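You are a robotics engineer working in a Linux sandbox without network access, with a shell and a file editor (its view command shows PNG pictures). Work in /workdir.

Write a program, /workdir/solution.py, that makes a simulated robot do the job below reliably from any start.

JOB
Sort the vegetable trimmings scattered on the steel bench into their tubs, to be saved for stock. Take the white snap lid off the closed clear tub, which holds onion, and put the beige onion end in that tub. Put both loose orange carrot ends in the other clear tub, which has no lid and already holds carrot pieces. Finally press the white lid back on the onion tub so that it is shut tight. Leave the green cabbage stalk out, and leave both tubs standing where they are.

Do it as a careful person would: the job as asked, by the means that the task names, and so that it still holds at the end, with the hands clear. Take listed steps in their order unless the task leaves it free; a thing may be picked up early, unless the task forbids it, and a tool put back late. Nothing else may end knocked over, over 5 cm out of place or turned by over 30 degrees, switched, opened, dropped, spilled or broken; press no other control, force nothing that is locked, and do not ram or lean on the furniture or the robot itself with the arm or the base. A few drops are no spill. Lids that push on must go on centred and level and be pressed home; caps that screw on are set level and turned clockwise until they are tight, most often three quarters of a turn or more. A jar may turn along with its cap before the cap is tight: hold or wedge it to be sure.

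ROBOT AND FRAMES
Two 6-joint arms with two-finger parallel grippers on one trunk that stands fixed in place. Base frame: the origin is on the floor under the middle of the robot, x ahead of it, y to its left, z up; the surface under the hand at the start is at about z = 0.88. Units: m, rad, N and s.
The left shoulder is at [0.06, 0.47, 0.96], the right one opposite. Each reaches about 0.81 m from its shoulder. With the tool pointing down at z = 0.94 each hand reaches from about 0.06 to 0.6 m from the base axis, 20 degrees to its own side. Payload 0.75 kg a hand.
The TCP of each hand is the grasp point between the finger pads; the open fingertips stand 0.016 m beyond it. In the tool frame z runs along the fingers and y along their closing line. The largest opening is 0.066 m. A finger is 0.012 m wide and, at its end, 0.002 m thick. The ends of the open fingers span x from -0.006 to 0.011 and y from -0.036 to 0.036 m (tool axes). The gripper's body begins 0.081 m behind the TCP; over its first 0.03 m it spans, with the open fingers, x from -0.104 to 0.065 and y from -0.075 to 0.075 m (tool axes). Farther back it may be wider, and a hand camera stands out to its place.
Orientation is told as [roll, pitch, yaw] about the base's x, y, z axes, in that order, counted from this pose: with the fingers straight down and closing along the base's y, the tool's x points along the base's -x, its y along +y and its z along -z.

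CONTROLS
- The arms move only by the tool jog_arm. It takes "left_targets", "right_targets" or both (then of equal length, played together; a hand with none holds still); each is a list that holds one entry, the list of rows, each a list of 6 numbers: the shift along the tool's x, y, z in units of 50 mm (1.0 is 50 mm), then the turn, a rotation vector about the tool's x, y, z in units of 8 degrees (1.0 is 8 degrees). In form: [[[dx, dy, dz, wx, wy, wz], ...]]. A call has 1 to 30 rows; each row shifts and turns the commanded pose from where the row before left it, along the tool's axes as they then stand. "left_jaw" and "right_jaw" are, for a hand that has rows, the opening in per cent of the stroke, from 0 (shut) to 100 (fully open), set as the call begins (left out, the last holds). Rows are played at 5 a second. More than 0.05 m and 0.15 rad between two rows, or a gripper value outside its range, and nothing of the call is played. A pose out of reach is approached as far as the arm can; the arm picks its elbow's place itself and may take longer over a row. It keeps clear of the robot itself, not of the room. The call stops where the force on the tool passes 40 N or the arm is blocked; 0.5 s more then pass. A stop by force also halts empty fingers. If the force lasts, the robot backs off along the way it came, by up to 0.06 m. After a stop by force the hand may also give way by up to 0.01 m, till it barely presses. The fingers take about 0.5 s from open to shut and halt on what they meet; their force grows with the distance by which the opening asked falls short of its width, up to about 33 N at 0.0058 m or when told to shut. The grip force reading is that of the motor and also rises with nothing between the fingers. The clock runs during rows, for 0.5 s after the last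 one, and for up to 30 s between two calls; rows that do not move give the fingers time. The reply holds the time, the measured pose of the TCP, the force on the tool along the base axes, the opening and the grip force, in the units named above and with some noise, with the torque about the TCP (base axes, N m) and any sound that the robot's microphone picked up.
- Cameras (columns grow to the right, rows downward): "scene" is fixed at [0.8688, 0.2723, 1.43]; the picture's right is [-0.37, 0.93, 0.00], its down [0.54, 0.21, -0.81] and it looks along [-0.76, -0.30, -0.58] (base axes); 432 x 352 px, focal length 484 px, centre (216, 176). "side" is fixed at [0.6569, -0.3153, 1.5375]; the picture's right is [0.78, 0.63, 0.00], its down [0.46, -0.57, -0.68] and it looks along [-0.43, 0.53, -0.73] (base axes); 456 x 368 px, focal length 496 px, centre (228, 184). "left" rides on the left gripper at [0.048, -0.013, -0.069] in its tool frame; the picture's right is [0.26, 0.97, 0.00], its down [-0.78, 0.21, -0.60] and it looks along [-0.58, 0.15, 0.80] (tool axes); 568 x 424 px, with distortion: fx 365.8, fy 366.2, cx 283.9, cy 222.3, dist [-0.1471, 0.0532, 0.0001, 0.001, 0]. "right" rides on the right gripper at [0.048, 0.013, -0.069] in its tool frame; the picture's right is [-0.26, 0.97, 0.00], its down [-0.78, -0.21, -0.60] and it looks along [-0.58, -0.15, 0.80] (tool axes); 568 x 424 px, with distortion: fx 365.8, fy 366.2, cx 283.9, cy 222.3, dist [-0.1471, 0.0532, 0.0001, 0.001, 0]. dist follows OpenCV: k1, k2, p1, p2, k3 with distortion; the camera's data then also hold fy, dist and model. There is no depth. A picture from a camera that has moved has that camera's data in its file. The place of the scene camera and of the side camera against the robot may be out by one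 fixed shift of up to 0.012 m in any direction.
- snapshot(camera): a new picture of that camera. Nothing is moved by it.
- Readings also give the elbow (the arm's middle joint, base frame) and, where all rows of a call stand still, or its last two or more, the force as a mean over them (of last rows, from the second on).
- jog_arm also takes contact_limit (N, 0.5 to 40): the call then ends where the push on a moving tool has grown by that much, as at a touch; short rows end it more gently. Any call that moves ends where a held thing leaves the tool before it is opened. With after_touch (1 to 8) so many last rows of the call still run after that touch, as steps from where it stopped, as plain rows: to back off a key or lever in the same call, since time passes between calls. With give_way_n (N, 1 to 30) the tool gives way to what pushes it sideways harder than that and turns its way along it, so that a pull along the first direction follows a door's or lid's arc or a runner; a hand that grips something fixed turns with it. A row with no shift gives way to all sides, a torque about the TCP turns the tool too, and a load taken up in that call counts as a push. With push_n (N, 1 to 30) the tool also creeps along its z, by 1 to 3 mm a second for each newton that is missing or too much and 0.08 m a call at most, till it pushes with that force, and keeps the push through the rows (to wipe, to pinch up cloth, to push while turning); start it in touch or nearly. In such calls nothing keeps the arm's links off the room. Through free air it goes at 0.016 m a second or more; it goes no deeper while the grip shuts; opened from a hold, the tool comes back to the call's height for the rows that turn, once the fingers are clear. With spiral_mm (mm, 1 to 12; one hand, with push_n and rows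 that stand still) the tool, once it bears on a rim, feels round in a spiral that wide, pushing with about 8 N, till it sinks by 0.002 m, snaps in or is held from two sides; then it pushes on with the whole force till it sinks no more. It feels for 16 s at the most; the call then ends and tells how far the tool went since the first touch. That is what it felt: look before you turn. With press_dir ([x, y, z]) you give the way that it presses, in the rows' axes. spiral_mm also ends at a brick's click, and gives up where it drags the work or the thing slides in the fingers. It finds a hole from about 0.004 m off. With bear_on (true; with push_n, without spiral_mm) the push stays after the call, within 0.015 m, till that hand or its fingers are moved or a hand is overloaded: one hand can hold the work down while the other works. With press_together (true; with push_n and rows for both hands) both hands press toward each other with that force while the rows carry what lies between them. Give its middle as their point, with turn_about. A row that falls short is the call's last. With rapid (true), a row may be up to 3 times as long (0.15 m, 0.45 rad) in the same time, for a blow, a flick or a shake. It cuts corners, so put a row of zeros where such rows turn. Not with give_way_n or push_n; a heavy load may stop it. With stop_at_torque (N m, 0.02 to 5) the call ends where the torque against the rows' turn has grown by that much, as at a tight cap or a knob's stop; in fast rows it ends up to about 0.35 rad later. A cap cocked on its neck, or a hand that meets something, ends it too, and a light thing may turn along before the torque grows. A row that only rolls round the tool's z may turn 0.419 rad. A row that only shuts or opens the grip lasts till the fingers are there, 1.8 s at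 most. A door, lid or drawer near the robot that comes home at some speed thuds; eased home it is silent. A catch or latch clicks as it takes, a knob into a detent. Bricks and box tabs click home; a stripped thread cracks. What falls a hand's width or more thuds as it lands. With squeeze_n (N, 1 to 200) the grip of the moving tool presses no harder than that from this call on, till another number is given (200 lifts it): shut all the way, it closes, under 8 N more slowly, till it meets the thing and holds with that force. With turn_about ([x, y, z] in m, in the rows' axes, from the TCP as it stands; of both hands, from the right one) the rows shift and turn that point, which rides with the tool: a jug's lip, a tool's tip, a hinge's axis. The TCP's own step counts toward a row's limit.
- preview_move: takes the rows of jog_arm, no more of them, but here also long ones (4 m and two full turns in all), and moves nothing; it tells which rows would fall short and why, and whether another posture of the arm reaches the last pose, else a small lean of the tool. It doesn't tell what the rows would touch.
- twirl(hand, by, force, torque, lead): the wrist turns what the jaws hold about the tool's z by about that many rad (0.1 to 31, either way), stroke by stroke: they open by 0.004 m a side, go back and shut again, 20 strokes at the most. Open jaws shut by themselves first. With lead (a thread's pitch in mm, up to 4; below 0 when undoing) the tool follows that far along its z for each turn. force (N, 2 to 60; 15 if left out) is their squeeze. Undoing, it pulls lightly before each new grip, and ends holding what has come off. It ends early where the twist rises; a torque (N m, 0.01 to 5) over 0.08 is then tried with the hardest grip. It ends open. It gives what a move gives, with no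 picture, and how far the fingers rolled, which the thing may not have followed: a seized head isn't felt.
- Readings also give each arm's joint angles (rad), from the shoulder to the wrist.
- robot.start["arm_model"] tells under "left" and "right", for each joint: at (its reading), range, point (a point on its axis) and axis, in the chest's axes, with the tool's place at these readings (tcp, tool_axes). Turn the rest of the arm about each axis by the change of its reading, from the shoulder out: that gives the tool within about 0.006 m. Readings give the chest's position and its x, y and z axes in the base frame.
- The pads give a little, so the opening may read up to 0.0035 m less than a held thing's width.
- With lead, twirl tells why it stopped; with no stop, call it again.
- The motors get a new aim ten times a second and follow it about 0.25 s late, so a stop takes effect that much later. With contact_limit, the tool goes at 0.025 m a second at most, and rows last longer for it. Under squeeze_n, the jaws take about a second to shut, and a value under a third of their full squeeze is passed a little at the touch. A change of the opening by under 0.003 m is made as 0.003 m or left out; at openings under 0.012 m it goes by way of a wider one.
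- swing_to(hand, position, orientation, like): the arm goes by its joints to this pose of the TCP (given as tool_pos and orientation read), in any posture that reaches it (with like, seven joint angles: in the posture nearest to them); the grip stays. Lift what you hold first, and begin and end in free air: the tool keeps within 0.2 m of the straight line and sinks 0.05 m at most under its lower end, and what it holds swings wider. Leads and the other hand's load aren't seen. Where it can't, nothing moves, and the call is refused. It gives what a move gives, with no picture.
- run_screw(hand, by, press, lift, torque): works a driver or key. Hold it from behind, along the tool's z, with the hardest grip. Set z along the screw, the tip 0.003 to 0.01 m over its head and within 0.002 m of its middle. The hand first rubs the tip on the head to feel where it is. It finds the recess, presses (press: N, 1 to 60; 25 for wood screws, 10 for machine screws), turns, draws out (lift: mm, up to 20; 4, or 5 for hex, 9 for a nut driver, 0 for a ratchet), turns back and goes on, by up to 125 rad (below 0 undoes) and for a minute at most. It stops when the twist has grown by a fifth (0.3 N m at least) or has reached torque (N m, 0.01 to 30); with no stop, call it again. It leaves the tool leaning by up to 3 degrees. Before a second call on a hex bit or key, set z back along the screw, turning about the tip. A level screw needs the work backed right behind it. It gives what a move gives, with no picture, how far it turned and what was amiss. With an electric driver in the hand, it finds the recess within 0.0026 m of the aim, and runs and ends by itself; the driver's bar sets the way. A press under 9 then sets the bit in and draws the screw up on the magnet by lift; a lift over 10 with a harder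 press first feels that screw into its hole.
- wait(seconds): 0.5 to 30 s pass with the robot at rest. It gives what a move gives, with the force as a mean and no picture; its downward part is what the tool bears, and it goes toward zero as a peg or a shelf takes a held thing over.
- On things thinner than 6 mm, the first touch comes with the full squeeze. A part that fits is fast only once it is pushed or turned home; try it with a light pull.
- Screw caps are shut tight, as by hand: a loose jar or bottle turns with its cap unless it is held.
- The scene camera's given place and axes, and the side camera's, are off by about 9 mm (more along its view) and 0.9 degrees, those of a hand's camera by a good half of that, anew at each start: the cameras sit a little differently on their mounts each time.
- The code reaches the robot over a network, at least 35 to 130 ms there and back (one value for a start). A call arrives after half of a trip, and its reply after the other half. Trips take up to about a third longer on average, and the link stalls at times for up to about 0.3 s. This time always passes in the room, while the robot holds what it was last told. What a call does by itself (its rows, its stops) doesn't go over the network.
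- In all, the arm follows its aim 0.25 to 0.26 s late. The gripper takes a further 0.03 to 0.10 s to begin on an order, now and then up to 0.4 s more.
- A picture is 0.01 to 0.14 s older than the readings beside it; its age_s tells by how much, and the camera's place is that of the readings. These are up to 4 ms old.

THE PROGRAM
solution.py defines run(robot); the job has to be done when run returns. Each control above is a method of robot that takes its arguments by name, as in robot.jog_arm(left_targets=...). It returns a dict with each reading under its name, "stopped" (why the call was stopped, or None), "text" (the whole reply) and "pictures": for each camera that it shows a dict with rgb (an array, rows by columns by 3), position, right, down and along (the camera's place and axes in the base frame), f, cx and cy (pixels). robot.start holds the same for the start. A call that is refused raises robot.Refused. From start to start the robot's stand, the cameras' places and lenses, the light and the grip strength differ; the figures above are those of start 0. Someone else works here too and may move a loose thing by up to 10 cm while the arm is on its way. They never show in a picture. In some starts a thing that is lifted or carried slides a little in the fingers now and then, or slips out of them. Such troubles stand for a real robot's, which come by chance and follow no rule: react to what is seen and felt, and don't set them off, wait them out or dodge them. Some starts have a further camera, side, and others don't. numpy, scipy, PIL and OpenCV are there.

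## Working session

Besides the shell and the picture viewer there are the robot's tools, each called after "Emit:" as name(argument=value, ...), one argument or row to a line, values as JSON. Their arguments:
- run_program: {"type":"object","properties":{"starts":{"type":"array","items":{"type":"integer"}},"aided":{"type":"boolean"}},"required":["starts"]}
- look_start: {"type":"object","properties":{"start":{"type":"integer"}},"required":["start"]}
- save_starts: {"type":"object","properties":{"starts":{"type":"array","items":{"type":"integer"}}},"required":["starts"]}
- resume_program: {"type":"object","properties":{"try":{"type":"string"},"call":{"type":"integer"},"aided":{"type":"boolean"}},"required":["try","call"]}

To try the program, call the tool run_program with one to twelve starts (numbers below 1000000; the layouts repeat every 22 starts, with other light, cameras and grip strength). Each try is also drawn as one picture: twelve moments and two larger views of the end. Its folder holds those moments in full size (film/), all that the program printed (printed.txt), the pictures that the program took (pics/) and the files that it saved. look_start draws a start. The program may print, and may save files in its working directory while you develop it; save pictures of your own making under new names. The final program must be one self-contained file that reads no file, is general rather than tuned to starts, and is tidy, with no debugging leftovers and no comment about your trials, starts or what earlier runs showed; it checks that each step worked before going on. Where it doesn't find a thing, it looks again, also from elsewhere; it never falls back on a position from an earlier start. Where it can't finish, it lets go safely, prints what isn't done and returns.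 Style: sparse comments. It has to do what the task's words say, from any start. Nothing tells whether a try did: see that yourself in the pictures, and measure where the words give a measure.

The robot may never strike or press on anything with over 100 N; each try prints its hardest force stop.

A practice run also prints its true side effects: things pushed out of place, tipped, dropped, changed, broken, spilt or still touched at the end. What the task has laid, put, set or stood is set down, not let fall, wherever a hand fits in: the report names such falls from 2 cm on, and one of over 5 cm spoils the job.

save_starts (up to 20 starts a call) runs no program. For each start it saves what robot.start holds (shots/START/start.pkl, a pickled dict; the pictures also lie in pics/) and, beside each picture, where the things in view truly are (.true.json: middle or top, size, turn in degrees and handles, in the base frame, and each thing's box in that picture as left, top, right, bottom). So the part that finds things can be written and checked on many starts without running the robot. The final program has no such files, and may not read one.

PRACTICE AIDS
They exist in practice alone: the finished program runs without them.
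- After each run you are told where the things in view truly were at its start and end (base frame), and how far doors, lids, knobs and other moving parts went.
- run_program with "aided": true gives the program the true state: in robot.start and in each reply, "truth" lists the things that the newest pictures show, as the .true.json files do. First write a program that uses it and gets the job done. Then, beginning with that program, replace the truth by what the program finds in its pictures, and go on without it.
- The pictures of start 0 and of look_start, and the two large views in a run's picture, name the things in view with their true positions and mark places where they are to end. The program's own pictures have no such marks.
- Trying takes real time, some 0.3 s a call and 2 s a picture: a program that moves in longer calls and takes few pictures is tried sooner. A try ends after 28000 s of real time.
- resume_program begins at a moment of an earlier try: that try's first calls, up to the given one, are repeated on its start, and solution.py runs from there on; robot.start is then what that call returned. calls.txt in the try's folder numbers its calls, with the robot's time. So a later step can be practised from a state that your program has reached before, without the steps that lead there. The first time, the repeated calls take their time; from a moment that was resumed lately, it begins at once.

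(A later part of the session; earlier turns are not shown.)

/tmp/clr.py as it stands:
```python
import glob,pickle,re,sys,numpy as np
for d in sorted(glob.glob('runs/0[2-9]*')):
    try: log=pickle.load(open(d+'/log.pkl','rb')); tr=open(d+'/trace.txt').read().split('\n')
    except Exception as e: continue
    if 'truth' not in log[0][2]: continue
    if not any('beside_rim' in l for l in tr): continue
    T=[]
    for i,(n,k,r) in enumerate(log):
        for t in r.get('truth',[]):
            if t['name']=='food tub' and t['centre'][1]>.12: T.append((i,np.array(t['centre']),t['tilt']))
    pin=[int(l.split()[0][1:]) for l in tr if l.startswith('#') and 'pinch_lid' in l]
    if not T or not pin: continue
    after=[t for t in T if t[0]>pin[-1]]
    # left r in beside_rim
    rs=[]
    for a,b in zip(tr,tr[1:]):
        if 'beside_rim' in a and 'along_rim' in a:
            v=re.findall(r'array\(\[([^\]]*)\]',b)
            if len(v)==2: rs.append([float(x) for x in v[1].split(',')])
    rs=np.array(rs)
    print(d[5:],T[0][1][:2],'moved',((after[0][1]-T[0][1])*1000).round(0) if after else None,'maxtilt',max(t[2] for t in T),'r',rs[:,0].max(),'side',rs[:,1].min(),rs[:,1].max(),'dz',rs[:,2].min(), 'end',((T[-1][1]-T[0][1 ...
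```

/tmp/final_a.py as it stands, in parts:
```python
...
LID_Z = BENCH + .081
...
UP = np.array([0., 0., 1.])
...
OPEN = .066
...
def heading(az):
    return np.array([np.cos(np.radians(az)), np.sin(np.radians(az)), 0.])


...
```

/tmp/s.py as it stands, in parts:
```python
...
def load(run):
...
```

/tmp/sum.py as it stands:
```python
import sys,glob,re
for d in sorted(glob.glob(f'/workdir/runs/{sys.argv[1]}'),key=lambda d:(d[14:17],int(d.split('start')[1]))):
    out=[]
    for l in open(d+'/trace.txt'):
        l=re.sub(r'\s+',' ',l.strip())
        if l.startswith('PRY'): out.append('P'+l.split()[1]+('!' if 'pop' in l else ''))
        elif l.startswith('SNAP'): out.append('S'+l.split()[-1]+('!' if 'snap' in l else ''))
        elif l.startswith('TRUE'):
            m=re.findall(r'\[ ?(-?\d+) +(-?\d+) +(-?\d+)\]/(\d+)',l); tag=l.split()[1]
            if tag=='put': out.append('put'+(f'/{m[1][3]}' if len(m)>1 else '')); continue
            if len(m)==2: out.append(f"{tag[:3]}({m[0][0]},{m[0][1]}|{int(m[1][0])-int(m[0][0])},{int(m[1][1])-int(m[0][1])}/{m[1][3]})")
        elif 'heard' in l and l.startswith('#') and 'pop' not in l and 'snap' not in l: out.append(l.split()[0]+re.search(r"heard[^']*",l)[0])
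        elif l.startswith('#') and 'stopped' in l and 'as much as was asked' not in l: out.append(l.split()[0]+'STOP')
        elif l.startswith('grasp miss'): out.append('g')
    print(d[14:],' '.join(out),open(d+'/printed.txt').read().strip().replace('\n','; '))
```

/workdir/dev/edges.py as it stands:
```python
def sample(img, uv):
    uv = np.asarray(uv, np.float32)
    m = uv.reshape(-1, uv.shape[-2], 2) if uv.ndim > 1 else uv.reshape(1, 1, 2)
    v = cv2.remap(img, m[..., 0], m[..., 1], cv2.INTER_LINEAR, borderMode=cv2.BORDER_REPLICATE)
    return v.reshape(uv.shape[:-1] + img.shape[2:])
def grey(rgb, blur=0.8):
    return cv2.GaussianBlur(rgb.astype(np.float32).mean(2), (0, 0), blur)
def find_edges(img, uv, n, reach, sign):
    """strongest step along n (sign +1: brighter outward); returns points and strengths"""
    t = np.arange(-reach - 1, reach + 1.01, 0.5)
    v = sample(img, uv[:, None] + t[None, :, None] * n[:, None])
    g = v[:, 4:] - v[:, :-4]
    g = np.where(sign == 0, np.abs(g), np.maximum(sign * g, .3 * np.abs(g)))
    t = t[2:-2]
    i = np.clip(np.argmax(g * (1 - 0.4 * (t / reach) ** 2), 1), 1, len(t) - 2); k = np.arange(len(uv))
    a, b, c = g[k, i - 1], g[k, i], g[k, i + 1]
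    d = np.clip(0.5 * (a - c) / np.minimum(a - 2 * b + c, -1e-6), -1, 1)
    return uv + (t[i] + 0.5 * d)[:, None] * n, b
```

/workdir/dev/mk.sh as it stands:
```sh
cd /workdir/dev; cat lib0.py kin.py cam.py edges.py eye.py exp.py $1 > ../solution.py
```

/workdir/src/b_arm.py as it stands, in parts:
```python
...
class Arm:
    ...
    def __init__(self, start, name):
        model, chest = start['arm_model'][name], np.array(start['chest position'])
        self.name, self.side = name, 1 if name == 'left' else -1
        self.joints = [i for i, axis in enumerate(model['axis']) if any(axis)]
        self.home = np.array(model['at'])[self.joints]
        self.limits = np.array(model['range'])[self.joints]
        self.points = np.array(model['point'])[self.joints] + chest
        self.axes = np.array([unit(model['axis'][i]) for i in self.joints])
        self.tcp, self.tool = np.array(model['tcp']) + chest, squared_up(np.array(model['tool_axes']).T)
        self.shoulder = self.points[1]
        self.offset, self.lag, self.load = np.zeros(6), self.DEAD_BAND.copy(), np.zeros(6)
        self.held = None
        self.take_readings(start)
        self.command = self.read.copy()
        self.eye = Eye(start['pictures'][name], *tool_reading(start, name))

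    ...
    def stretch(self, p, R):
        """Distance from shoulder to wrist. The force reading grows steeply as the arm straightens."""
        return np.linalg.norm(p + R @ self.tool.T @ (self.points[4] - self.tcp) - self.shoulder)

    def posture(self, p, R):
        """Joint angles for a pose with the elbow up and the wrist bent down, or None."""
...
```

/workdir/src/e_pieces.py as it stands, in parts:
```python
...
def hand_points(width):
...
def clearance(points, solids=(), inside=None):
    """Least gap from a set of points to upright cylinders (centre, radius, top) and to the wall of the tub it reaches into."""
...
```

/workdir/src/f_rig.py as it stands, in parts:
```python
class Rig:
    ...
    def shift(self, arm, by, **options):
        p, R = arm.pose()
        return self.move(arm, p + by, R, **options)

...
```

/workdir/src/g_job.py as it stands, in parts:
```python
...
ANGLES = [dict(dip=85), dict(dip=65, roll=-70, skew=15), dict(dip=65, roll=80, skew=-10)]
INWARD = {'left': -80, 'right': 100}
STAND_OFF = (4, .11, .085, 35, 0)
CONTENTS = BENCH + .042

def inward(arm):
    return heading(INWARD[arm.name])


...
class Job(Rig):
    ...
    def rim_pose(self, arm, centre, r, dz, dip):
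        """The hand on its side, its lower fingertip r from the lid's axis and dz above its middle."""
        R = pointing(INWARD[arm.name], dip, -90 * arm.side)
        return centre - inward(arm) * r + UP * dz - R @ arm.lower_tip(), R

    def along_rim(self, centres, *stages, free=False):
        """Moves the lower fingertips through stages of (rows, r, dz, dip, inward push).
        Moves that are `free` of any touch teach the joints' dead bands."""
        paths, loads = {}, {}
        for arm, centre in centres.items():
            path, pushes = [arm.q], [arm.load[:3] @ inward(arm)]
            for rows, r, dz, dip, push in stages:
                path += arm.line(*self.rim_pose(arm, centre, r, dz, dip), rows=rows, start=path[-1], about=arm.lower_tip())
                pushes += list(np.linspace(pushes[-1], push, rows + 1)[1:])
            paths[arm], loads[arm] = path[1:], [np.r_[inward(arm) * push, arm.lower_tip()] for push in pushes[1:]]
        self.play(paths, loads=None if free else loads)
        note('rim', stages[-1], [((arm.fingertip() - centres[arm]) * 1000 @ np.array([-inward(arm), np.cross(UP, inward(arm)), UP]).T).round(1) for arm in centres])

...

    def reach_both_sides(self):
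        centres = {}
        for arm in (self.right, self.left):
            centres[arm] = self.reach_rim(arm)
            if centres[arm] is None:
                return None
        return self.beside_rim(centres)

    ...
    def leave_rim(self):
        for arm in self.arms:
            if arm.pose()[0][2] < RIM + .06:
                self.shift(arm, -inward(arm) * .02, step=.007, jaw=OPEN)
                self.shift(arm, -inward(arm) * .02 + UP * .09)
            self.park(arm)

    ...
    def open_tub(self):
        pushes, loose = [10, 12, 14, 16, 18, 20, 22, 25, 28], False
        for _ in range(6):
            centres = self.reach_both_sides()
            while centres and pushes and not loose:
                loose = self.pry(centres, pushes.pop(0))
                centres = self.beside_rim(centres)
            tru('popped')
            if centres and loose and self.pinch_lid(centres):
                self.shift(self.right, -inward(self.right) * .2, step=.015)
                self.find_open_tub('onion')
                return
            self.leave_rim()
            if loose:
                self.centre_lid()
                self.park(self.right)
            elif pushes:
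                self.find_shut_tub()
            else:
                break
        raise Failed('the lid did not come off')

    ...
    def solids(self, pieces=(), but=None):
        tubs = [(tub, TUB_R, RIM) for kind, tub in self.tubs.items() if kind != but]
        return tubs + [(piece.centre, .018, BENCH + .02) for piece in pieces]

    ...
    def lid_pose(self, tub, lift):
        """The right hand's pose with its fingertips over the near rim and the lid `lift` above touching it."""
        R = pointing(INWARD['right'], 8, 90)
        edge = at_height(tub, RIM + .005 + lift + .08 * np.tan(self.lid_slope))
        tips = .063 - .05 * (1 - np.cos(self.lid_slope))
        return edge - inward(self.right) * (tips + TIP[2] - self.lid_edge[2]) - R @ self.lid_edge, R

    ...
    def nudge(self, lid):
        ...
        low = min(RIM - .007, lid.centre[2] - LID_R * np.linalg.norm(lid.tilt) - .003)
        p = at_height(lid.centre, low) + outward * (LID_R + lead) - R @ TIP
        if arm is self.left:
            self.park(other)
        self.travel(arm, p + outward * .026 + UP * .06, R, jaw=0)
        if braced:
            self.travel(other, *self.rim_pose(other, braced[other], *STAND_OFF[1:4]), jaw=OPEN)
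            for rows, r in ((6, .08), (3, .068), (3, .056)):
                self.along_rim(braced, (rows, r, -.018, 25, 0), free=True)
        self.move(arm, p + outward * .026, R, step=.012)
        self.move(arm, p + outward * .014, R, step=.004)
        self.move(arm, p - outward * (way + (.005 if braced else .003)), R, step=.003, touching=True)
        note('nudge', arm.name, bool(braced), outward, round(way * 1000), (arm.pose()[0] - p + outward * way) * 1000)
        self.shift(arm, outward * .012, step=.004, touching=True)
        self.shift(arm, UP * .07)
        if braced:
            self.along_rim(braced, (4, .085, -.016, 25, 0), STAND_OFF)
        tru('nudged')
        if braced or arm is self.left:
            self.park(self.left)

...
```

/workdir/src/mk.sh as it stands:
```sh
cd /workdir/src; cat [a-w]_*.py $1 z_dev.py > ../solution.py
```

View /tmp/v.png

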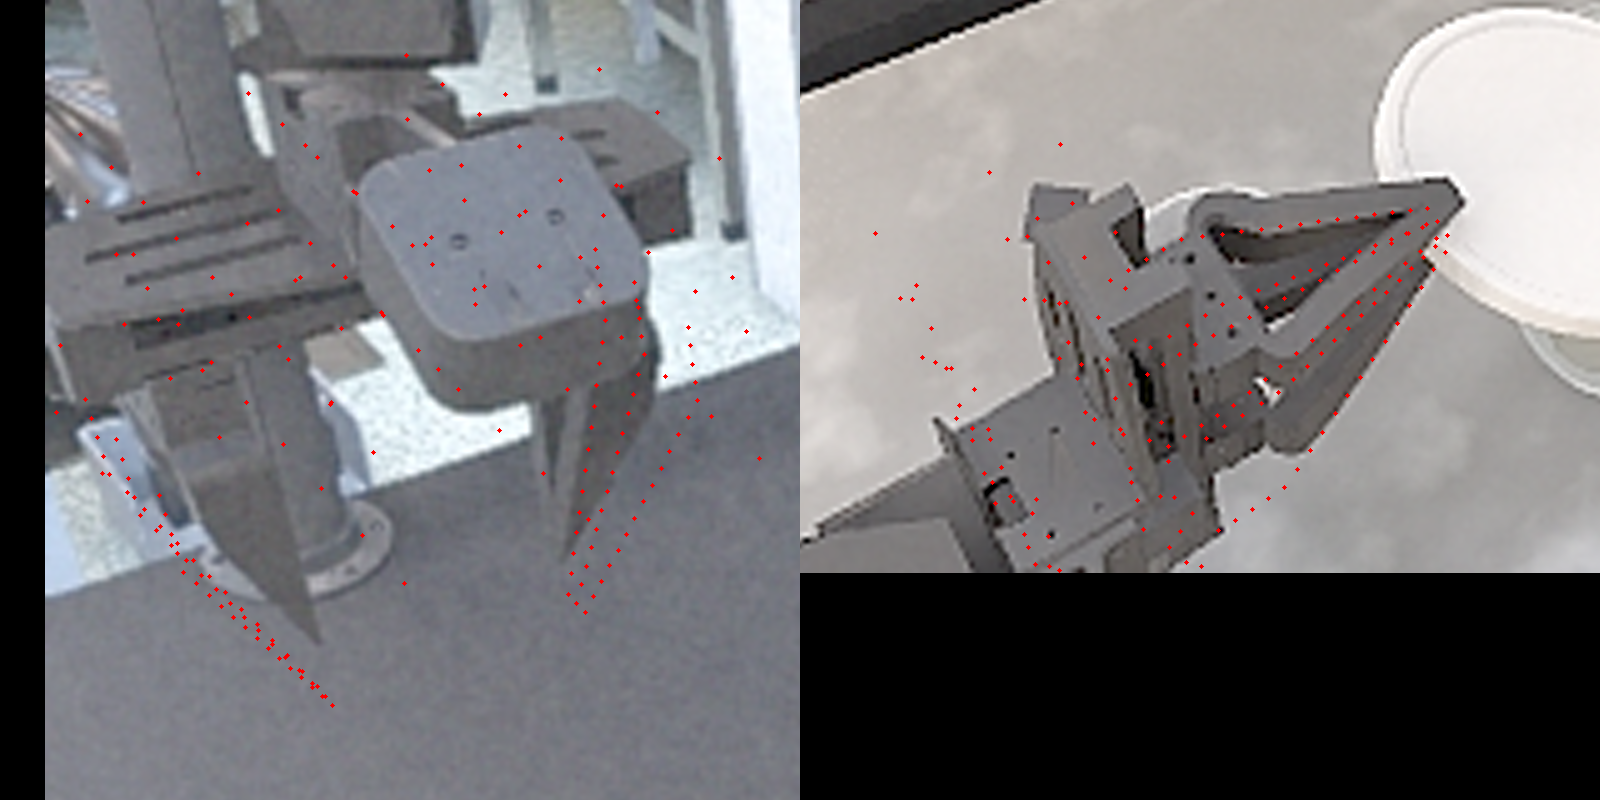

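```bash
cd /workdir; cp -r src /tmp/src_before_axis; python3 - <<'E'
import re
s=open('src/g_job.py').read()
s=s.replace("INWARD = {'left': -80, 'right': 100}\n","")
s=s.replace('''def inward(arm):
    return heading(INWARD[arm.name])
''','''def inward(arm):
    return heading(arm.facing)
''')
s=s.replace("INWARD[arm.name]","arm.facing").replace("INWARD['right']","self.right.facing")
s=s.replace('''    def along_rim(self, centres''','''    def choose_sides(self):
        """Turns the line between the two hands till their bodies clear the other tub."""
        def face(az):
            self.left.facing, self.right.facing = az, az + 180
            poses = [self.rim_pose(arm, self.tubs['onion'], .073, -.012, 14) for arm in self.arms]
            return min(.006, *(clearance(p + hand_points(OPEN) @ R.T, self.solids(but='onion')) for p, R in poses))

        face(max((-80, -76, -72, -86, -92, -98), key=face))
        note('facing', self.left.facing, [round(face(a), 4) for a in (-80, -76, -72, self.left.facing)])

    def along_rim(self, centres''')
s=s.replace('''    def reach_both_sides(self):
        centres = {}
''','''    def reach_both_sides(self):
        self.choose_sides()
        centres = {}
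''')
s=s.replace('''                self.shift(arm, -inward(arm) * .02, step=.007, jaw=OPEN)
                self.shift(arm, -inward(arm) * .02 + UP * .09)
''','''                self.shift(arm, -inward(arm) * .016, step=.006, jaw=OPEN)
                self.shift(arm, UP * .09)
''')
s=s.replace("self.shift(self.right, -inward(self.right) * .2, step=.015)","self.shift(self.right, heading(-90) * .2, step=.015)")
s=s.replace("self.along_rim(braced, (rows, r, -.018, 25, 0), free=True)","self.along_rim(braced, (rows, r, -.018, 35, 0), free=True)")
s=s.replace("self.along_rim(braced, (4, .085, -.016, 25, 0), STAND_OFF)","self.along_rim(braced, (4, .08, -.012, 35, 0), STAND_OFF)")
open('src/g_job.py','w').write(s)
s=open('src/b_arm.py').read()
s=s.replace("        self.held = None\n","        self.held, self.facing = None, -90 * self.side\n")
open('src/b_arm.py','w').write(s)
E
diff -r /tmp/src_before_axis src; cat > /tmp/geo.py <<'E'
import sys,pickle,glob,numpy as np
note=lambda *a:print(*a)
exec(''.join(open(f).read() for f in sorted(glob.glob('/workdir/src/[a-w]_*.py'))))
class Rb: start=pickle.load(open('/workdir/runs/044_start207/log.pkl','rb'))[0][2]
J=Job(Rb)
for c in ((.45,-.02),(.40,-.02),(.40,.03)):
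    J.tubs={'onion':np.array([*c,LID_Z]),'carrot':np.array([c[0],c[1]+.26,LID_Z])}
    J.choose_sides()
    for az in (-80,-72):
        J.left.facing,J.right.facing=az,az+180
        for arm in J.arms:
            out=[]
            for st in (STAND_OFF[1:4],(.105,.05,22),(.085,.02,15),(.072,-.008,14),(.070,-.01,8),(.055,.001,38),(.08,-.018,35),(.088,-.008,14),(.12,.085,35)):
                p,R=J.rim_pose(arm,J.tubs['onion'],*st); q=arm.posture(p,R)
                out.append(f"{arm.stretch(p,R):.3f}{'!' if q is None else ''}/{1000*clearance(p+hand_points(OPEN)@R.T,J.solids(but='onion')):.0f}")
            print(c,az,arm.name,*out)
E
python3 /tmp/geo.py
```

```text
diff -r /tmp/src_before_axis/b_arm.py src/b_arm.py
20c20
<         self.held = None
---
>         self.held, self.facing = None, -90 * self.side
diff -r /tmp/src_before_axis/g_job.py src/g_job.py
6d5
< INWARD = {'left': -80, 'right': 100}
12c11
<     return heading(INWARD[arm.name])
---
>     return heading(arm.facing)
119c118
<         R = pointing(INWARD[arm.name], dip, -90 * arm.side)
---
>         R = pointing(arm.facing, dip, -90 * arm.side)
121a121,130
>     def choose_sides(self):
>         """Turns the line between the two hands till their bodies clear the other tub."""
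>         def face(az):
>             self.left.facing, self.right.facing = az, az + 180
>             poses = [self.rim_pose(arm, self.tubs['onion'], .073, -.012, 14) for arm in self.arms]
>             return min(.006, *(clearance(p + hand_points(OPEN) @ R.T, self.solids(but='onion')) for p, R in poses))
> 
>         face(max((-80, -76, -72, -86, -92, -98), key=face))
>         note('facing', self.left.facing, [round(face(a), 4) for a in (-80, -76, -72, self.left.facing)])
> 
150a160
>         self.choose_sides()
171,172c181,182
<                 self.shift(arm, -inward(arm) * .02, step=.007, jaw=OPEN)
<                 self.shift(arm, -inward(arm) * .02 + UP * .09)
---
>                 self.shift(arm, -inward(arm) * .016, step=.006, jaw=OPEN)
>                 self.shift(arm, UP * .09)
221c231
<                 self.shift(self.right, -inward(self.right) * .2, step=.015)
---
>                 self.shift(self.right, heading(-90) * .2, step=.015)
371c381
<         R = pointing(INWARD['right'], 8, 90)
---
>         R = pointing(self.right.facing, 8, 90)
412c422
<                 self.along_rim(braced, (rows, r, -.018, 25, 0), free=True)
---
>                 self.along_rim(braced, (rows, r, -.018, 35, 0), free=True)
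420c430
<             self.along_rim(braced, (4, .085, -.016, 25, 0), STAND_OFF)
---
>             self.along_rim(braced, (4, .08, -.012, 35, 0), STAND_OFF)
481c491
<             p, R = at_height(self.home, BENCH + .06) - inward(self.right) * .06, pointing(INWARD['right'], 20, 90)
---
>             p, R = at_height(self.home, BENCH + .06) - inward(self.right) * .06, pointing(self.right.facing, 20, 90)
facing -72 [np.float64(-0.0059), np.float64(-0.0023), np.float64(0.0054), np.float64(0.0054)]
(0.45, -0.02) -80 left 0.477/98 0.429/46 0.417/11 0.417/-5 0.410/-1 0.486/49 0.455/17 0.407/-19 0.471/96
(0.45, -0.02) -80 right 0.533/306 0.500/302 0.486/282 0.483/263 0.478/268 0.521/222 0.503/245 0.480/279 0.531/315
(0.45, -0.02) -72 left 0.455/100 0.403/47 0.390/11 0.392/6 0.383/-0 0.470/51 0.435/20 0.379/-3 0.448/98
(0.45, -0.02) -72 right 0.567/304 0.538/300 0.525/280 0.520/261 0.517/266 0.548/221 0.535/244 0.519/276 0.566/313
facing -72 [np.float64(-0.0059), np.float64(-0.0023), np.float64(0.0054), np.float64(0.0054)]
(0.4, -0.02) -80 left 0.442/98 0.390/46 0.376/11 0.377/-5 0.369/-1 0.451/49 0.417/17 0.365/-19 0.436/96
(0.4, -0.02) -80 right 0.493/306 0.456/302 0.441/282 0.438/263 0.433/268 0.481/222 0.461/245 0.434/279 0.491/315
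(0.4, -0.02) -72 left 0.423/100 0.367/47 0.353/11 0.354/6 0.345/-0 0.437/51 0.400/20 0.341/-3 0.416/98
(0.4, -0.02) -72 right 0.525/304 0.494/300 0.480/280 0.475/261 0.471/266 0.507/221 0.492/244 0.473/276 0.524/313
facing -72 [np.float64(-0.0059), np.float64(-0.0023), np.float64(0.0054), np.float64(0.0054)]
(0.4, 0.03) -80 left 0.418/98 0.367/46 0.351/11 0.350/-5 0.342/-1 0.421/49 0.389/17 0.340/-19 0.413/96
(0.4, 0.03) -80 right 0.514/306 0.476/302 0.463/282 0.461/263 0.455/268 0.509/222 0.487/245 0.455/279 0.511/315
(0.4, 0.03) -72 left 0.397/100 0.341/47 0.324/11 0.324/6 0.315/-0 0.405/51 0.369/20 0.312/-3 0.391/98
(0.4, 0.03) -72 right 0.546/304 0.514/300 0.501/280 0.497/261 0.493/266 0.534/221 0.517/244 0.494/276 0.544/313
```

```bash
cd /workdir; python3 - <<'E'
s=open('src/g_job.py').read()
a=s.index('    def choose_sides'); b=s.index('    def along_rim')
s=s[:a]+'''    def choose_sides(self):
        """Turns the hands about the tub till their bodies clear the other one; the right hand has less reach to spare."""
        def gap_when_turned(by):
            self.left.facing, self.right.facing = -80 + by, 100 + min(by, by / 2)
            poses = [self.rim_pose(arm, self.tubs['onion'], .073, -.012, 14) for arm in self.arms]
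            return min(.006, *(clearance(p + hand_points(OPEN) @ R.T, self.solids(but='onion')) for p, R in poses))

        gap_when_turned(max((0, 4, 8, -6, -12, -18), key=gap_when_turned))
        note('facing', self.left.facing, [round(gap_when_turned(a), 4) for a in (0, 4, 8, self.left.facing + 80)])

'''+s[b:]
open('src/g_job.py','w').write(s)
E
sh src/mk.sh; python3 -m py_compile solution.py && echo ok
```

```text
ok
```

Emit:
run_program(
  starts=[204,18,12,207,16,17],
  aided=true,
)

```text
start 204: the program ran to its end; ended at 479 s after 268 calls; force stops 0; side effects: none; picture: runs/045_start204/film.png
truly, at the start (base frame, m): food tub middle [0.45, -0.02, 0.921], turned 90.0 degrees; onion end middle [0.349, 0.059, 0.89], turned 90.0 degrees; carrot end middle [0.352, 0.153, 0.889], turned 91.0 degrees; food tub middle [0.45, 0.24, 0.921], turned 90.0 degrees; carrot end middle [0.455, 0.11, 0.888], turned 91.0 degrees; food tub lid middle [0.45, -0.02, 0.961], turned 90.0 degrees; ramekin middle [0.41, -0.16, 0.9], turned 90.0 degrees; peeled onion half middle [0.424, -0.02, 0.895], turned 90.0 degrees; old carrot piece middle [0.437, 0.238, 0.892], turned 101.0 degrees; peeled onion half middle [0.463, 0.002, 0.895], turned 90.0 degrees; old carrot piece middle [0.469, 0.246, 0.893], turned 101.0 degrees; cabbage stalk middle [0.371, 0.36, 0.89], turned 90.0 degrees; table spoon middle [0.623, 0.25, 0.885], turned -179.0 degrees; fork middle [0.627, 0.205, 0.885], turned 178.0 degrees
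truly, at the end (base frame, m): food tub middle [0.476, -0.018, 0.921], turned 106.0 degrees; onion end middle [0.484, -0.024, 0.911], turned 156.0 degrees; carrot end middle [0.457, 0.227, 0.913], turned 78.0 degrees; food tub middle [0.456, 0.242, 0.921], turned 89.0 degrees; carrot end middle [0.453, 0.263, 0.897], turned 106.0 degrees; cabbage stalk middle [0.371, 0.36, 0.89], turned 90.0 degrees; old carrot piece middle [0.438, 0.238, 0.892], turned 113.0 degrees; old carrot piece middle [0.472, 0.247, 0.894], turned 86.0 degrees; ramekin middle [0.41, -0.16, 0.9], turned 90.0 degrees; sponge middle [0.59, 0.44, 0.896]; table spoon middle [0.621, 0.34, 0.885], turned -177.0 degrees; table spoon middle [0.623, 0.25, 0.885], turned -179.0 degrees; fork middle [0.637, 0.295, 0.885], turned -177.0 degrees; fork middle [0.627, 0.205, 0.885], turned 178.0 degrees; food tub lid middle [0.476, -0.018, 0.961], turned 120.0 degrees; wiping cloth middle [0.601, 0.6, 0.883], its own corners [[0.658, 0.56, 0.881], [0.659, 0.565, 0.883], [0.658, 0.567, 0.884], [0.656, 0.562, 0.887]], 27% lying open

start 18: the program ran to its end; ended at 339 s after 205 calls; force stops 0; side effects: none; picture: runs/045_start18/film.png
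truly, at the start (base frame, m): food tub middle [0.45, -0.02, 0.921], turned 90.0 degrees; onion end middle [0.349, 0.059, 0.89], turned 90.0 degrees; carrot end middle [0.352, 0.153, 0.889], turned 91.0 degrees; food tub middle [0.45, 0.24, 0.921], turned 90.0 degrees; carrot end middle [0.455, 0.11, 0.888], turned 91.0 degrees; food tub lid middle [0.45, -0.02, 0.961], turned 90.0 degrees; peeled onion half middle [0.424, -0.02, 0.895], turned 90.0 degrees; old carrot piece middle [0.437, 0.238, 0.892], turned 101.0 degrees; ramekin middle [0.41, -0.16, 0.9], turned 90.0 degrees; old carrot piece middle [0.469, 0.246, 0.893], turned 101.0 degrees; cabbage stalk middle [0.371, 0.36, 0.89], turned 90.0 degrees; table spoon middle [0.623, 0.25, 0.885], turned -179.0 degrees; fork middle [0.627, 0.205, 0.885], turned 178.0 degrees; table spoon middle [0.621, 0.34, 0.885], turned -177.0 degrees; fork middle [0.637, 0.295, 0.885], turned -177.0 degrees
truly, at the end (base frame, m): food tub middle [0.449, -0.023, 0.921], turned 97.0 degrees; onion end middle [0.452, -0.03, 0.91], turned 144.0 degrees; carrot end middle [0.456, 0.219, 0.907], turned 87.0 degrees; food tub middle [0.451, 0.243, 0.921], turned 89.0 degrees; carrot end middle [0.449, 0.266, 0.897], turned 118.0 degrees; cabbage stalk middle [0.371, 0.36, 0.89], turned 90.0 degrees; old carrot piece middle [0.437, 0.239, 0.892], turned 106.0 degrees; old carrot piece middle [0.468, 0.249, 0.893], turned 90.0 degrees; ramekin middle [0.41, -0.16, 0.9], turned 90.0 degrees; sponge middle [0.59, 0.44, 0.896]; table spoon middle [0.621, 0.34, 0.885], turned -177.0 degrees; table spoon middle [0.623, 0.25, 0.885], turned -179.0 degrees; fork middle [0.637, 0.295, 0.885], turned -177.0 degrees; food tub lid middle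 [0.449, -0.023, 0.961], turned 92.0 degrees; fork middle [0.627, 0.205, 0.885], turned 178.0 degrees

start 12: the program ran to its end; ended at 379 s after 220 calls; force stops 0; side effects: none; picture: runs/045_start12/film.png
truly, at the start (base frame, m): food tub middle [0.45, -0.02, 0.921], turned 90.0 degrees; onion end middle [0.349, 0.059, 0.89], turned 90.0 degrees; carrot end middle [0.352, 0.153, 0.889], turned 91.0 degrees; food tub middle [0.45, 0.24, 0.921], turned 90.0 degrees; carrot end middle [0.455, 0.11, 0.888], turned 91.0 degrees; food tub lid middle [0.45, -0.02, 0.961], turned 90.0 degrees; old carrot piece middle [0.437, 0.238, 0.892], turned 101.0 degrees; ramekin middle [0.41, -0.16, 0.9], turned 90.0 degrees; old carrot piece middle [0.469, 0.246, 0.893], turned 101.0 degrees; peeled onion half middle [0.424, -0.02, 0.895], turned 90.0 degrees; cabbage stalk middle [0.371, 0.36, 0.89], turned 90.0 degrees; peeled onion half middle [0.463, -0.043, 0.895], turned 90.0 degrees; peeled onion half middle [0.463, 0.002, 0.895], turned 90.0 degrees; table spoon middle [0.623, 0.25, 0.885], turned -179.0 degrees; fork middle [0.627, 0.205, 0.885], turned 178.0 degrees; table spoon middle [0.621, 0.34, 0.885], turned -177.0 degrees
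truly, at the end (base frame, m): food tub middle [0.462, -0.026, 0.921], turned 97.0 degrees; onion end middle [0.463, -0.034, 0.91], turned 129.0 degrees; carrot end middle [0.456, 0.219, 0.903], turned 76.0 degrees; food tub middle [0.45, 0.241, 0.921], turned 90.0 degrees; carrot end middle [0.45, 0.267, 0.895], turned 137.0 degrees; cabbage stalk middle [0.371, 0.36, 0.89], turned 90.0 degrees; old carrot piece middle [0.435, 0.238, 0.892], turned 99.0 degrees; old carrot piece middle [0.471, 0.245, 0.893], turned 98.0 degrees; ramekin middle [0.41, -0.16, 0.9], turned 90.0 degrees; table spoon middle [0.621, 0.34, 0.885], turned -177.0 degrees; table spoon middle [0.623, 0.25, 0.885], turned -179.0 degrees; fork middle [0.637, 0.295, 0.885], turned -177.0 degrees; food tub lid middle [0.462, -0.026, 0.961], turned 92.0 degrees; fork middle [0.627, 0.205, 0.885], turned 178.0 degrees; dinner plate middle [0.65, -0.26, 0.892], turned 90.0 degrees

start 207: the program ran to its end; ended at 449 s after 276 calls; force stops 0; side effects: none; picture: runs/045_start207/film.png
truly, at the start (base frame, m): food tub middle [0.45, -0.02, 0.921], turned 90.0 degrees; onion end middle [0.349, 0.059, 0.89], turned 90.0 degrees; carrot end middle [0.352, 0.153, 0.889], turned 91.0 degrees; food tub middle [0.45, 0.24, 0.921], turned 90.0 degrees; carrot end middle [0.455, 0.11, 0.888], turned 91.0 degrees; food tub lid middle [0.45, -0.02, 0.961], turned 90.0 degrees; old carrot piece middle [0.437, 0.238, 0.892], turned 101.0 degrees; ramekin middle [0.41, -0.16, 0.9], turned 90.0 degrees; peeled onion half middle [0.424, -0.02, 0.895], turned 90.0 degrees; old carrot piece middle [0.469, 0.246, 0.893], turned 101.0 degrees; peeled onion half middle [0.463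, -0.043, 0.895], turned 90.0 degrees; cabbage stalk middle [0.371, 0.36, 0.89], turned 90.0 degrees; peeled onion half middle [0.463, 0.002, 0.895], turned 90.0 degrees; table spoon middle [0.623, 0.25, 0.885], turned -179.0 degrees; fork middle [0.627, 0.205, 0.885], turned 178.0 degrees; table spoon middle [0.621, 0.34, 0.885], turned -177.0 degrees
truly, at the end (base frame, m): food tub middle [0.48, -0.013, 0.921], turned 79.0 degrees; onion end middle [0.501, -0.028, 0.905], turned 172.0 degrees; carrot end middle [0.452, 0.223, 0.906], turned 85.0 degrees; food tub middle [0.449, 0.242, 0.921], turned 90.0 degrees; carrot end middle [0.447, 0.265, 0.894], turned 119.0 degrees; cabbage stalk middle [0.371, 0.36, 0.89], turned 90.0 degrees; old carrot piece middle [0.43, 0.237, 0.892], turned 106.0 degrees; old carrot piece middle [0.472, 0.241, 0.893], turned 88.0 degrees; ramekin middle [0.41, -0.16, 0.9], turned 90.0 degrees; sponge middle [0.59, 0.44, 0.896]; table spoon middle [0.621, 0.34, 0.885], turned -177.0 degrees; table spoon middle [0.623, 0.25, 0.885], turned -179.0 degrees; fork middle [0.637, 0.295, 0.885], turned -177.0 degrees; fork middle [0.627, 0.205, 0.885], turned 178.0 degrees

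start 16: the program ran to its end; ended at 448 s after 252 calls; force stops 0; side effects: none; picture: runs/045_start16/film.png
truly, at the start (base frame, m): food tub middle [0.4, -0.02, 0.921], turned 90.0 degrees; onion end middle [0.299, 0.059, 0.89], turned 90.0 degrees; carrot end middle [0.302, 0.153, 0.889], turned 91.0 degrees; food tub middle [0.4, 0.24, 0.921], turned 90.0 degrees; carrot end middle [0.405, 0.11, 0.888], turned 91.0 degrees; food tub lid middle [0.4, -0.02, 0.961], turned 90.0 degrees; ramekin middle [0.36, -0.16, 0.9], turned 90.0 degrees; peeled onion half middle [0.374, -0.02, 0.895], turned 90.0 degrees; peeled onion half middle [0.413, 0.002, 0.895], turned 90.0 degrees; old carrot piece middle [0.387, 0.238, 0.892], turned 101.0 degrees; old carrot piece middle [0.419, 0.246, 0.893], turned 101.0 degrees; cabbage stalk middle [0.321, 0.36, 0.89], turned 90.0 degrees; fork middle [0.577, 0.205, 0.885], turned 178.0 degrees; table spoon middle [0.573, 0.25, 0.885], turned -179.0 degrees; dinner plate middle [0.6, -0.26, 0.892], turned 90.0 degrees
truly, at the end (base frame, m): food tub middle [0.385, -0.027, 0.921], turned 97.0 degrees; onion end middle [0.388, -0.037, 0.911], turned 119.0 degrees; carrot end middle [0.403, 0.241, 0.925], turned 78.0 degrees; food tub middle [0.4, 0.24, 0.921], turned 90.0 degrees; carrot end middle [0.405, 0.233, 0.908], turned 96.0 degrees; cabbage stalk middle [0.321, 0.36, 0.89], turned 90.0 degrees; old carrot piece middle [0.386, 0.238, 0.892], turned 100.0 degrees; old carrot piece middle [0.42, 0.246, 0.893], turned 101.0 degrees; ramekin middle [0.36, -0.16, 0.9], turned 90.0 degrees; sponge middle [0.54, 0.44, 0.896]; table spoon middle [0.571, 0.34, 0.885], turned -177.0 degrees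; table spoon middle [0.573, 0.25, 0.885], turned -179.0 degrees; fork middle [0.587, 0.295, 0.885], turned -177.0 degrees; food tub lid middle [0.385, -0.027, 0.961], turned 92.0 degrees; dinner plate middle [0.6, -0.26, 0.892], turned 90.0 degrees; fork middle [0.577, 0.205, 0.885], turned 178.0 degrees

start 17: the program ran to its end; ended at 342 s after 210 calls; force stops 0; side effects: none; picture: runs/045_start17/film.png
truly, at the start (base frame, m): food tub middle [0.4, 0.03, 0.921], turned 90.0 degrees; onion end middle [0.299, 0.109, 0.89], turned 90.0 degrees; carrot end middle [0.302, 0.203, 0.889], turned 91.0 degrees; food tub middle [0.4, 0.29, 0.921], turned 90.0 degrees; carrot end middle [0.405, 0.16, 0.888], turned 91.0 degrees; food tub lid middle [0.4, 0.03, 0.961], turned 90.0 degrees; old carrot piece middle [0.387, 0.288, 0.892], turned 101.0 degrees; old carrot piece middle [0.419, 0.296, 0.893], turned 101.0 degrees; peeled onion half middle [0.374, 0.03, 0.895], turned 90.0 degrees; peeled onion half middle [0.413, 0.052, 0.895], turned 90.0 degrees; cabbage stalk middle [0.321, 0.41, 0.89], turned 90.0 degrees; peeled onion half middle [0.413, 0.007, 0.895], turned 90.0 degrees; table spoon middle [0.573, 0.3, 0.885], turned -179.0 degrees; fork middle [0.577, 0.255, 0.885], turned 178.0 degrees; ramekin middle [0.36, -0.11, 0.9], turned 90.0 degrees; table spoon middle [0.571, 0.39, 0.885], turned -177.0 degrees
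truly, at the end (base frame, m): food tub middle [0.398, 0.023, 0.921], turned 95.0 degrees; onion end middle [0.401, 0.014, 0.911], turned 130.0 degrees; carrot end middle [0.406, 0.309, 0.908], turned 74.0 degrees; food tub middle [0.4, 0.29, 0.921], turned 90.0 degrees; carrot end middle [0.409, 0.272, 0.9], turned 114.0 degrees; cabbage stalk middle [0.321, 0.41, 0.89], turned 90.0 degrees; old carrot piece middle [0.386, 0.288, 0.892], turned 100.0 degrees; old carrot piece middle [0.422, 0.298, 0.893], turned 102.0 degrees; sponge middle [0.54, 0.49, 0.896]; table spoon middle [0.571, 0.39, 0.885], turned -177.0 degrees; table spoon middle [0.573, 0.3, 0.885], turned -179.0 degrees; ramekin middle [0.36, -0.11, 0.9], turned 90.0 degrees; fork middle [0.587, 0.345, 0.885], turned -177.0 degrees; fork middle [0.577, 0.255, 0.885], turned 178.0 degrees; food tub lid middle [0.398, 0.023, 0.961], turned 97.0 degrees; dinner plate middle [0.6, -0.21, 0.892], turned 90.0 degrees
```

```bash
cd /workdir; python3 /tmp/sum.py '045*' | cut -c1-600; grep -h facing runs/045*/trace.txt | cut -c1-150; python3 /tmp/clr.py | tail -6
```

```text
045_start12 P10 P12! pop(458,-25|0,0/0) g put/21 put/22 g put/25 g put/28 tou(459,-28|3,-15/27) ope(459,-28|2,-19/24) dow(459,-28|3,-24/7) out(459,-28|3,-24/7) nud(464,-25|-1,0/0) S15! end(462,-26|0,0/0) 
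045_start16 P10 P12 pop(388,-2|-2,15/22) P14! pop(383,-18|1,0/0) g put/23 g put/24 g put/24 tou(386,-25|4,-17/26) ope(386,-25|5,-20/18) dow(386,-25|5,-24/7) out(386,-25|5,-24/7) nud(388,-25|0,1/0) S15! end(385,-27|0,0/0) 
045_start17 P10 P12! pop(400,28|0,0/0) g put/17 g put/20 g put/21 tou(400,24|6,-19/22) ope(400,24|7,-21/15) dow(400,24|8,-24/7) out(400,24|8,-24/7) nud(400,25|0,0/0) S15! end(398,23|0,0/0) 
045_start18 P10 P12! pop(448,-19|0,0/0) g put/14 g put/13 g put/12 tou(448,-22|2,-14/11) ope(448,-22|2,-15/6) dow(448,-22|1,-16/7) out(448,-22|1,-16/7) nud(452,-20|0,0/0) S15! end(449,-23|0,0/0) 
045_start204 P10! pop(480,-9|16,21/8) nud(478,-11|0,0/0) pop(478,-11|0,0/0) g put/23 put/24 put/24 g put/26 g put/26 tou(477,-15|-3,-18/26) ope(477,-15|-3,-21/21) dow(477,-15|-4,-26/7) out(477,-15|-4,-26/7) nud(478,-14|0,0/0) S15! end(476,-18|0,0/0) 
045_start207 P10! pop(476,4|1,9/13) nud(481,-5|-9,-2/6) nud(481,-5|-4,-1/5) nud(481,-5|0,0/0) pop(481,-5|0,0/0) g put/21 put/22 put/22 g put/22 g put/23 tou(481,-10|-4,-20/24) ope(481,-10|-5,-24/21) dow(481,-10|-5,-28/7) out(481,-10|-5,-28/8) nud(482,-9|0,0/0) S15! end(480,-13|0,0/0) 
      facing -72 [np.float64(-0.0063), np.float64(-0.0027), np.float64(0.005), np.float64(0.005)]
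      facing -72 [np.float64(-0.0016), np.float64(0.0031), 0.006, 0.006]
      facing -72 [np.float64(-0.0093), np.float64(-0.0009), 0.006, 0.006]
      facing -72 [np.float64(-0.006), np.float64(-0.0017), 0.006, 0.006]
      facing -72 [np.float64(-0.0069), np.float64(-0.0035), np.float64(0.0043), np.float64(0.0043)]
      facing -72 [np.float64(-0.0072), np.float64(-0.0044), np.float64(0.0028), np.float64(0.0028)]
      facing -98 [np.float64(-0.0142), np.float64(-0.0151), np.float64(-0.0169), np.float64(-0.0036)]
      facing -72 [np.float64(-0.0035), np.float64(0.0002), 0.006, 0.006]
      facing -98 [np.float64(-0.0158), np.float64(-0.0189), np.float64(-0.0186), np.float64(-0.009)]
045_start12 [0.45 0.24] moved [0. 0. 0.] maxtilt 0 r 71.6 side -0.7 2.5 dz -13.8 end [0. 1. 0.]
045_start16 [0.4  0.24] moved [0. 0. 0.] maxtilt 0 r 74.8 side -2.1 0.3 dz -17.5 end [0. 0. 0.]
045_start17 [0.4  0.29] moved [0. 0. 0.] maxtilt 0 r 73.7 side -1.2 0.4 dz -11.8 end [0. 0. 0.]
045_start18 [0.45 0.24] moved [0. 0. 0.] maxtilt 0 r 72.0 side -0.2 0.1 dz -11.1 end [1. 3. 0.]
045_start204 [0.45 0.24] moved [0. 0. 0.] maxtilt 0 r 72.4 side -0.8 1.1 dz -9.5 end [6. 2. 0.]
045_start207 [0.45 0.24] moved [0. 0. 0.] maxtilt 0 r 70.8 side -1.2 0.1 dz -7.2 end [-1.  2.  0.]
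```

```bash
cd /workdir; python3 - <<'E'
s=open('src/g_job.py').read()
a=s.index('    def choose_sides'); b=s.index('    def along_rim')
s=s[:a]+'''    def choose_sides(self):
        """Turns the line between the two hands till their bodies clear the other tub."""
        def gap_facing(az):
            self.left.facing, self.right.facing = az, az + 180
            poses = [self.rim_pose(arm, self.tubs['onion'], .073, -.012, 14) for arm in self.arms]
            return min(.004, *(clearance(p + hand_points(OPEN) @ R.T, self.solids(but='onion')) for p, R in poses))

        gap_facing(max((-80, -77, -74, -72, -86, -92, -98), key=gap_facing))
        note('facing', self.left.facing, np.array([gap_facing(a) for a in (-80, -77, -74, -72, self.left.facing)]))

'''+s[b:]
open('src/g_job.py','w').write(s)
E
sh src/mk.sh; python3 -m py_compile solution.py && echo ok
```

```text
ok
```

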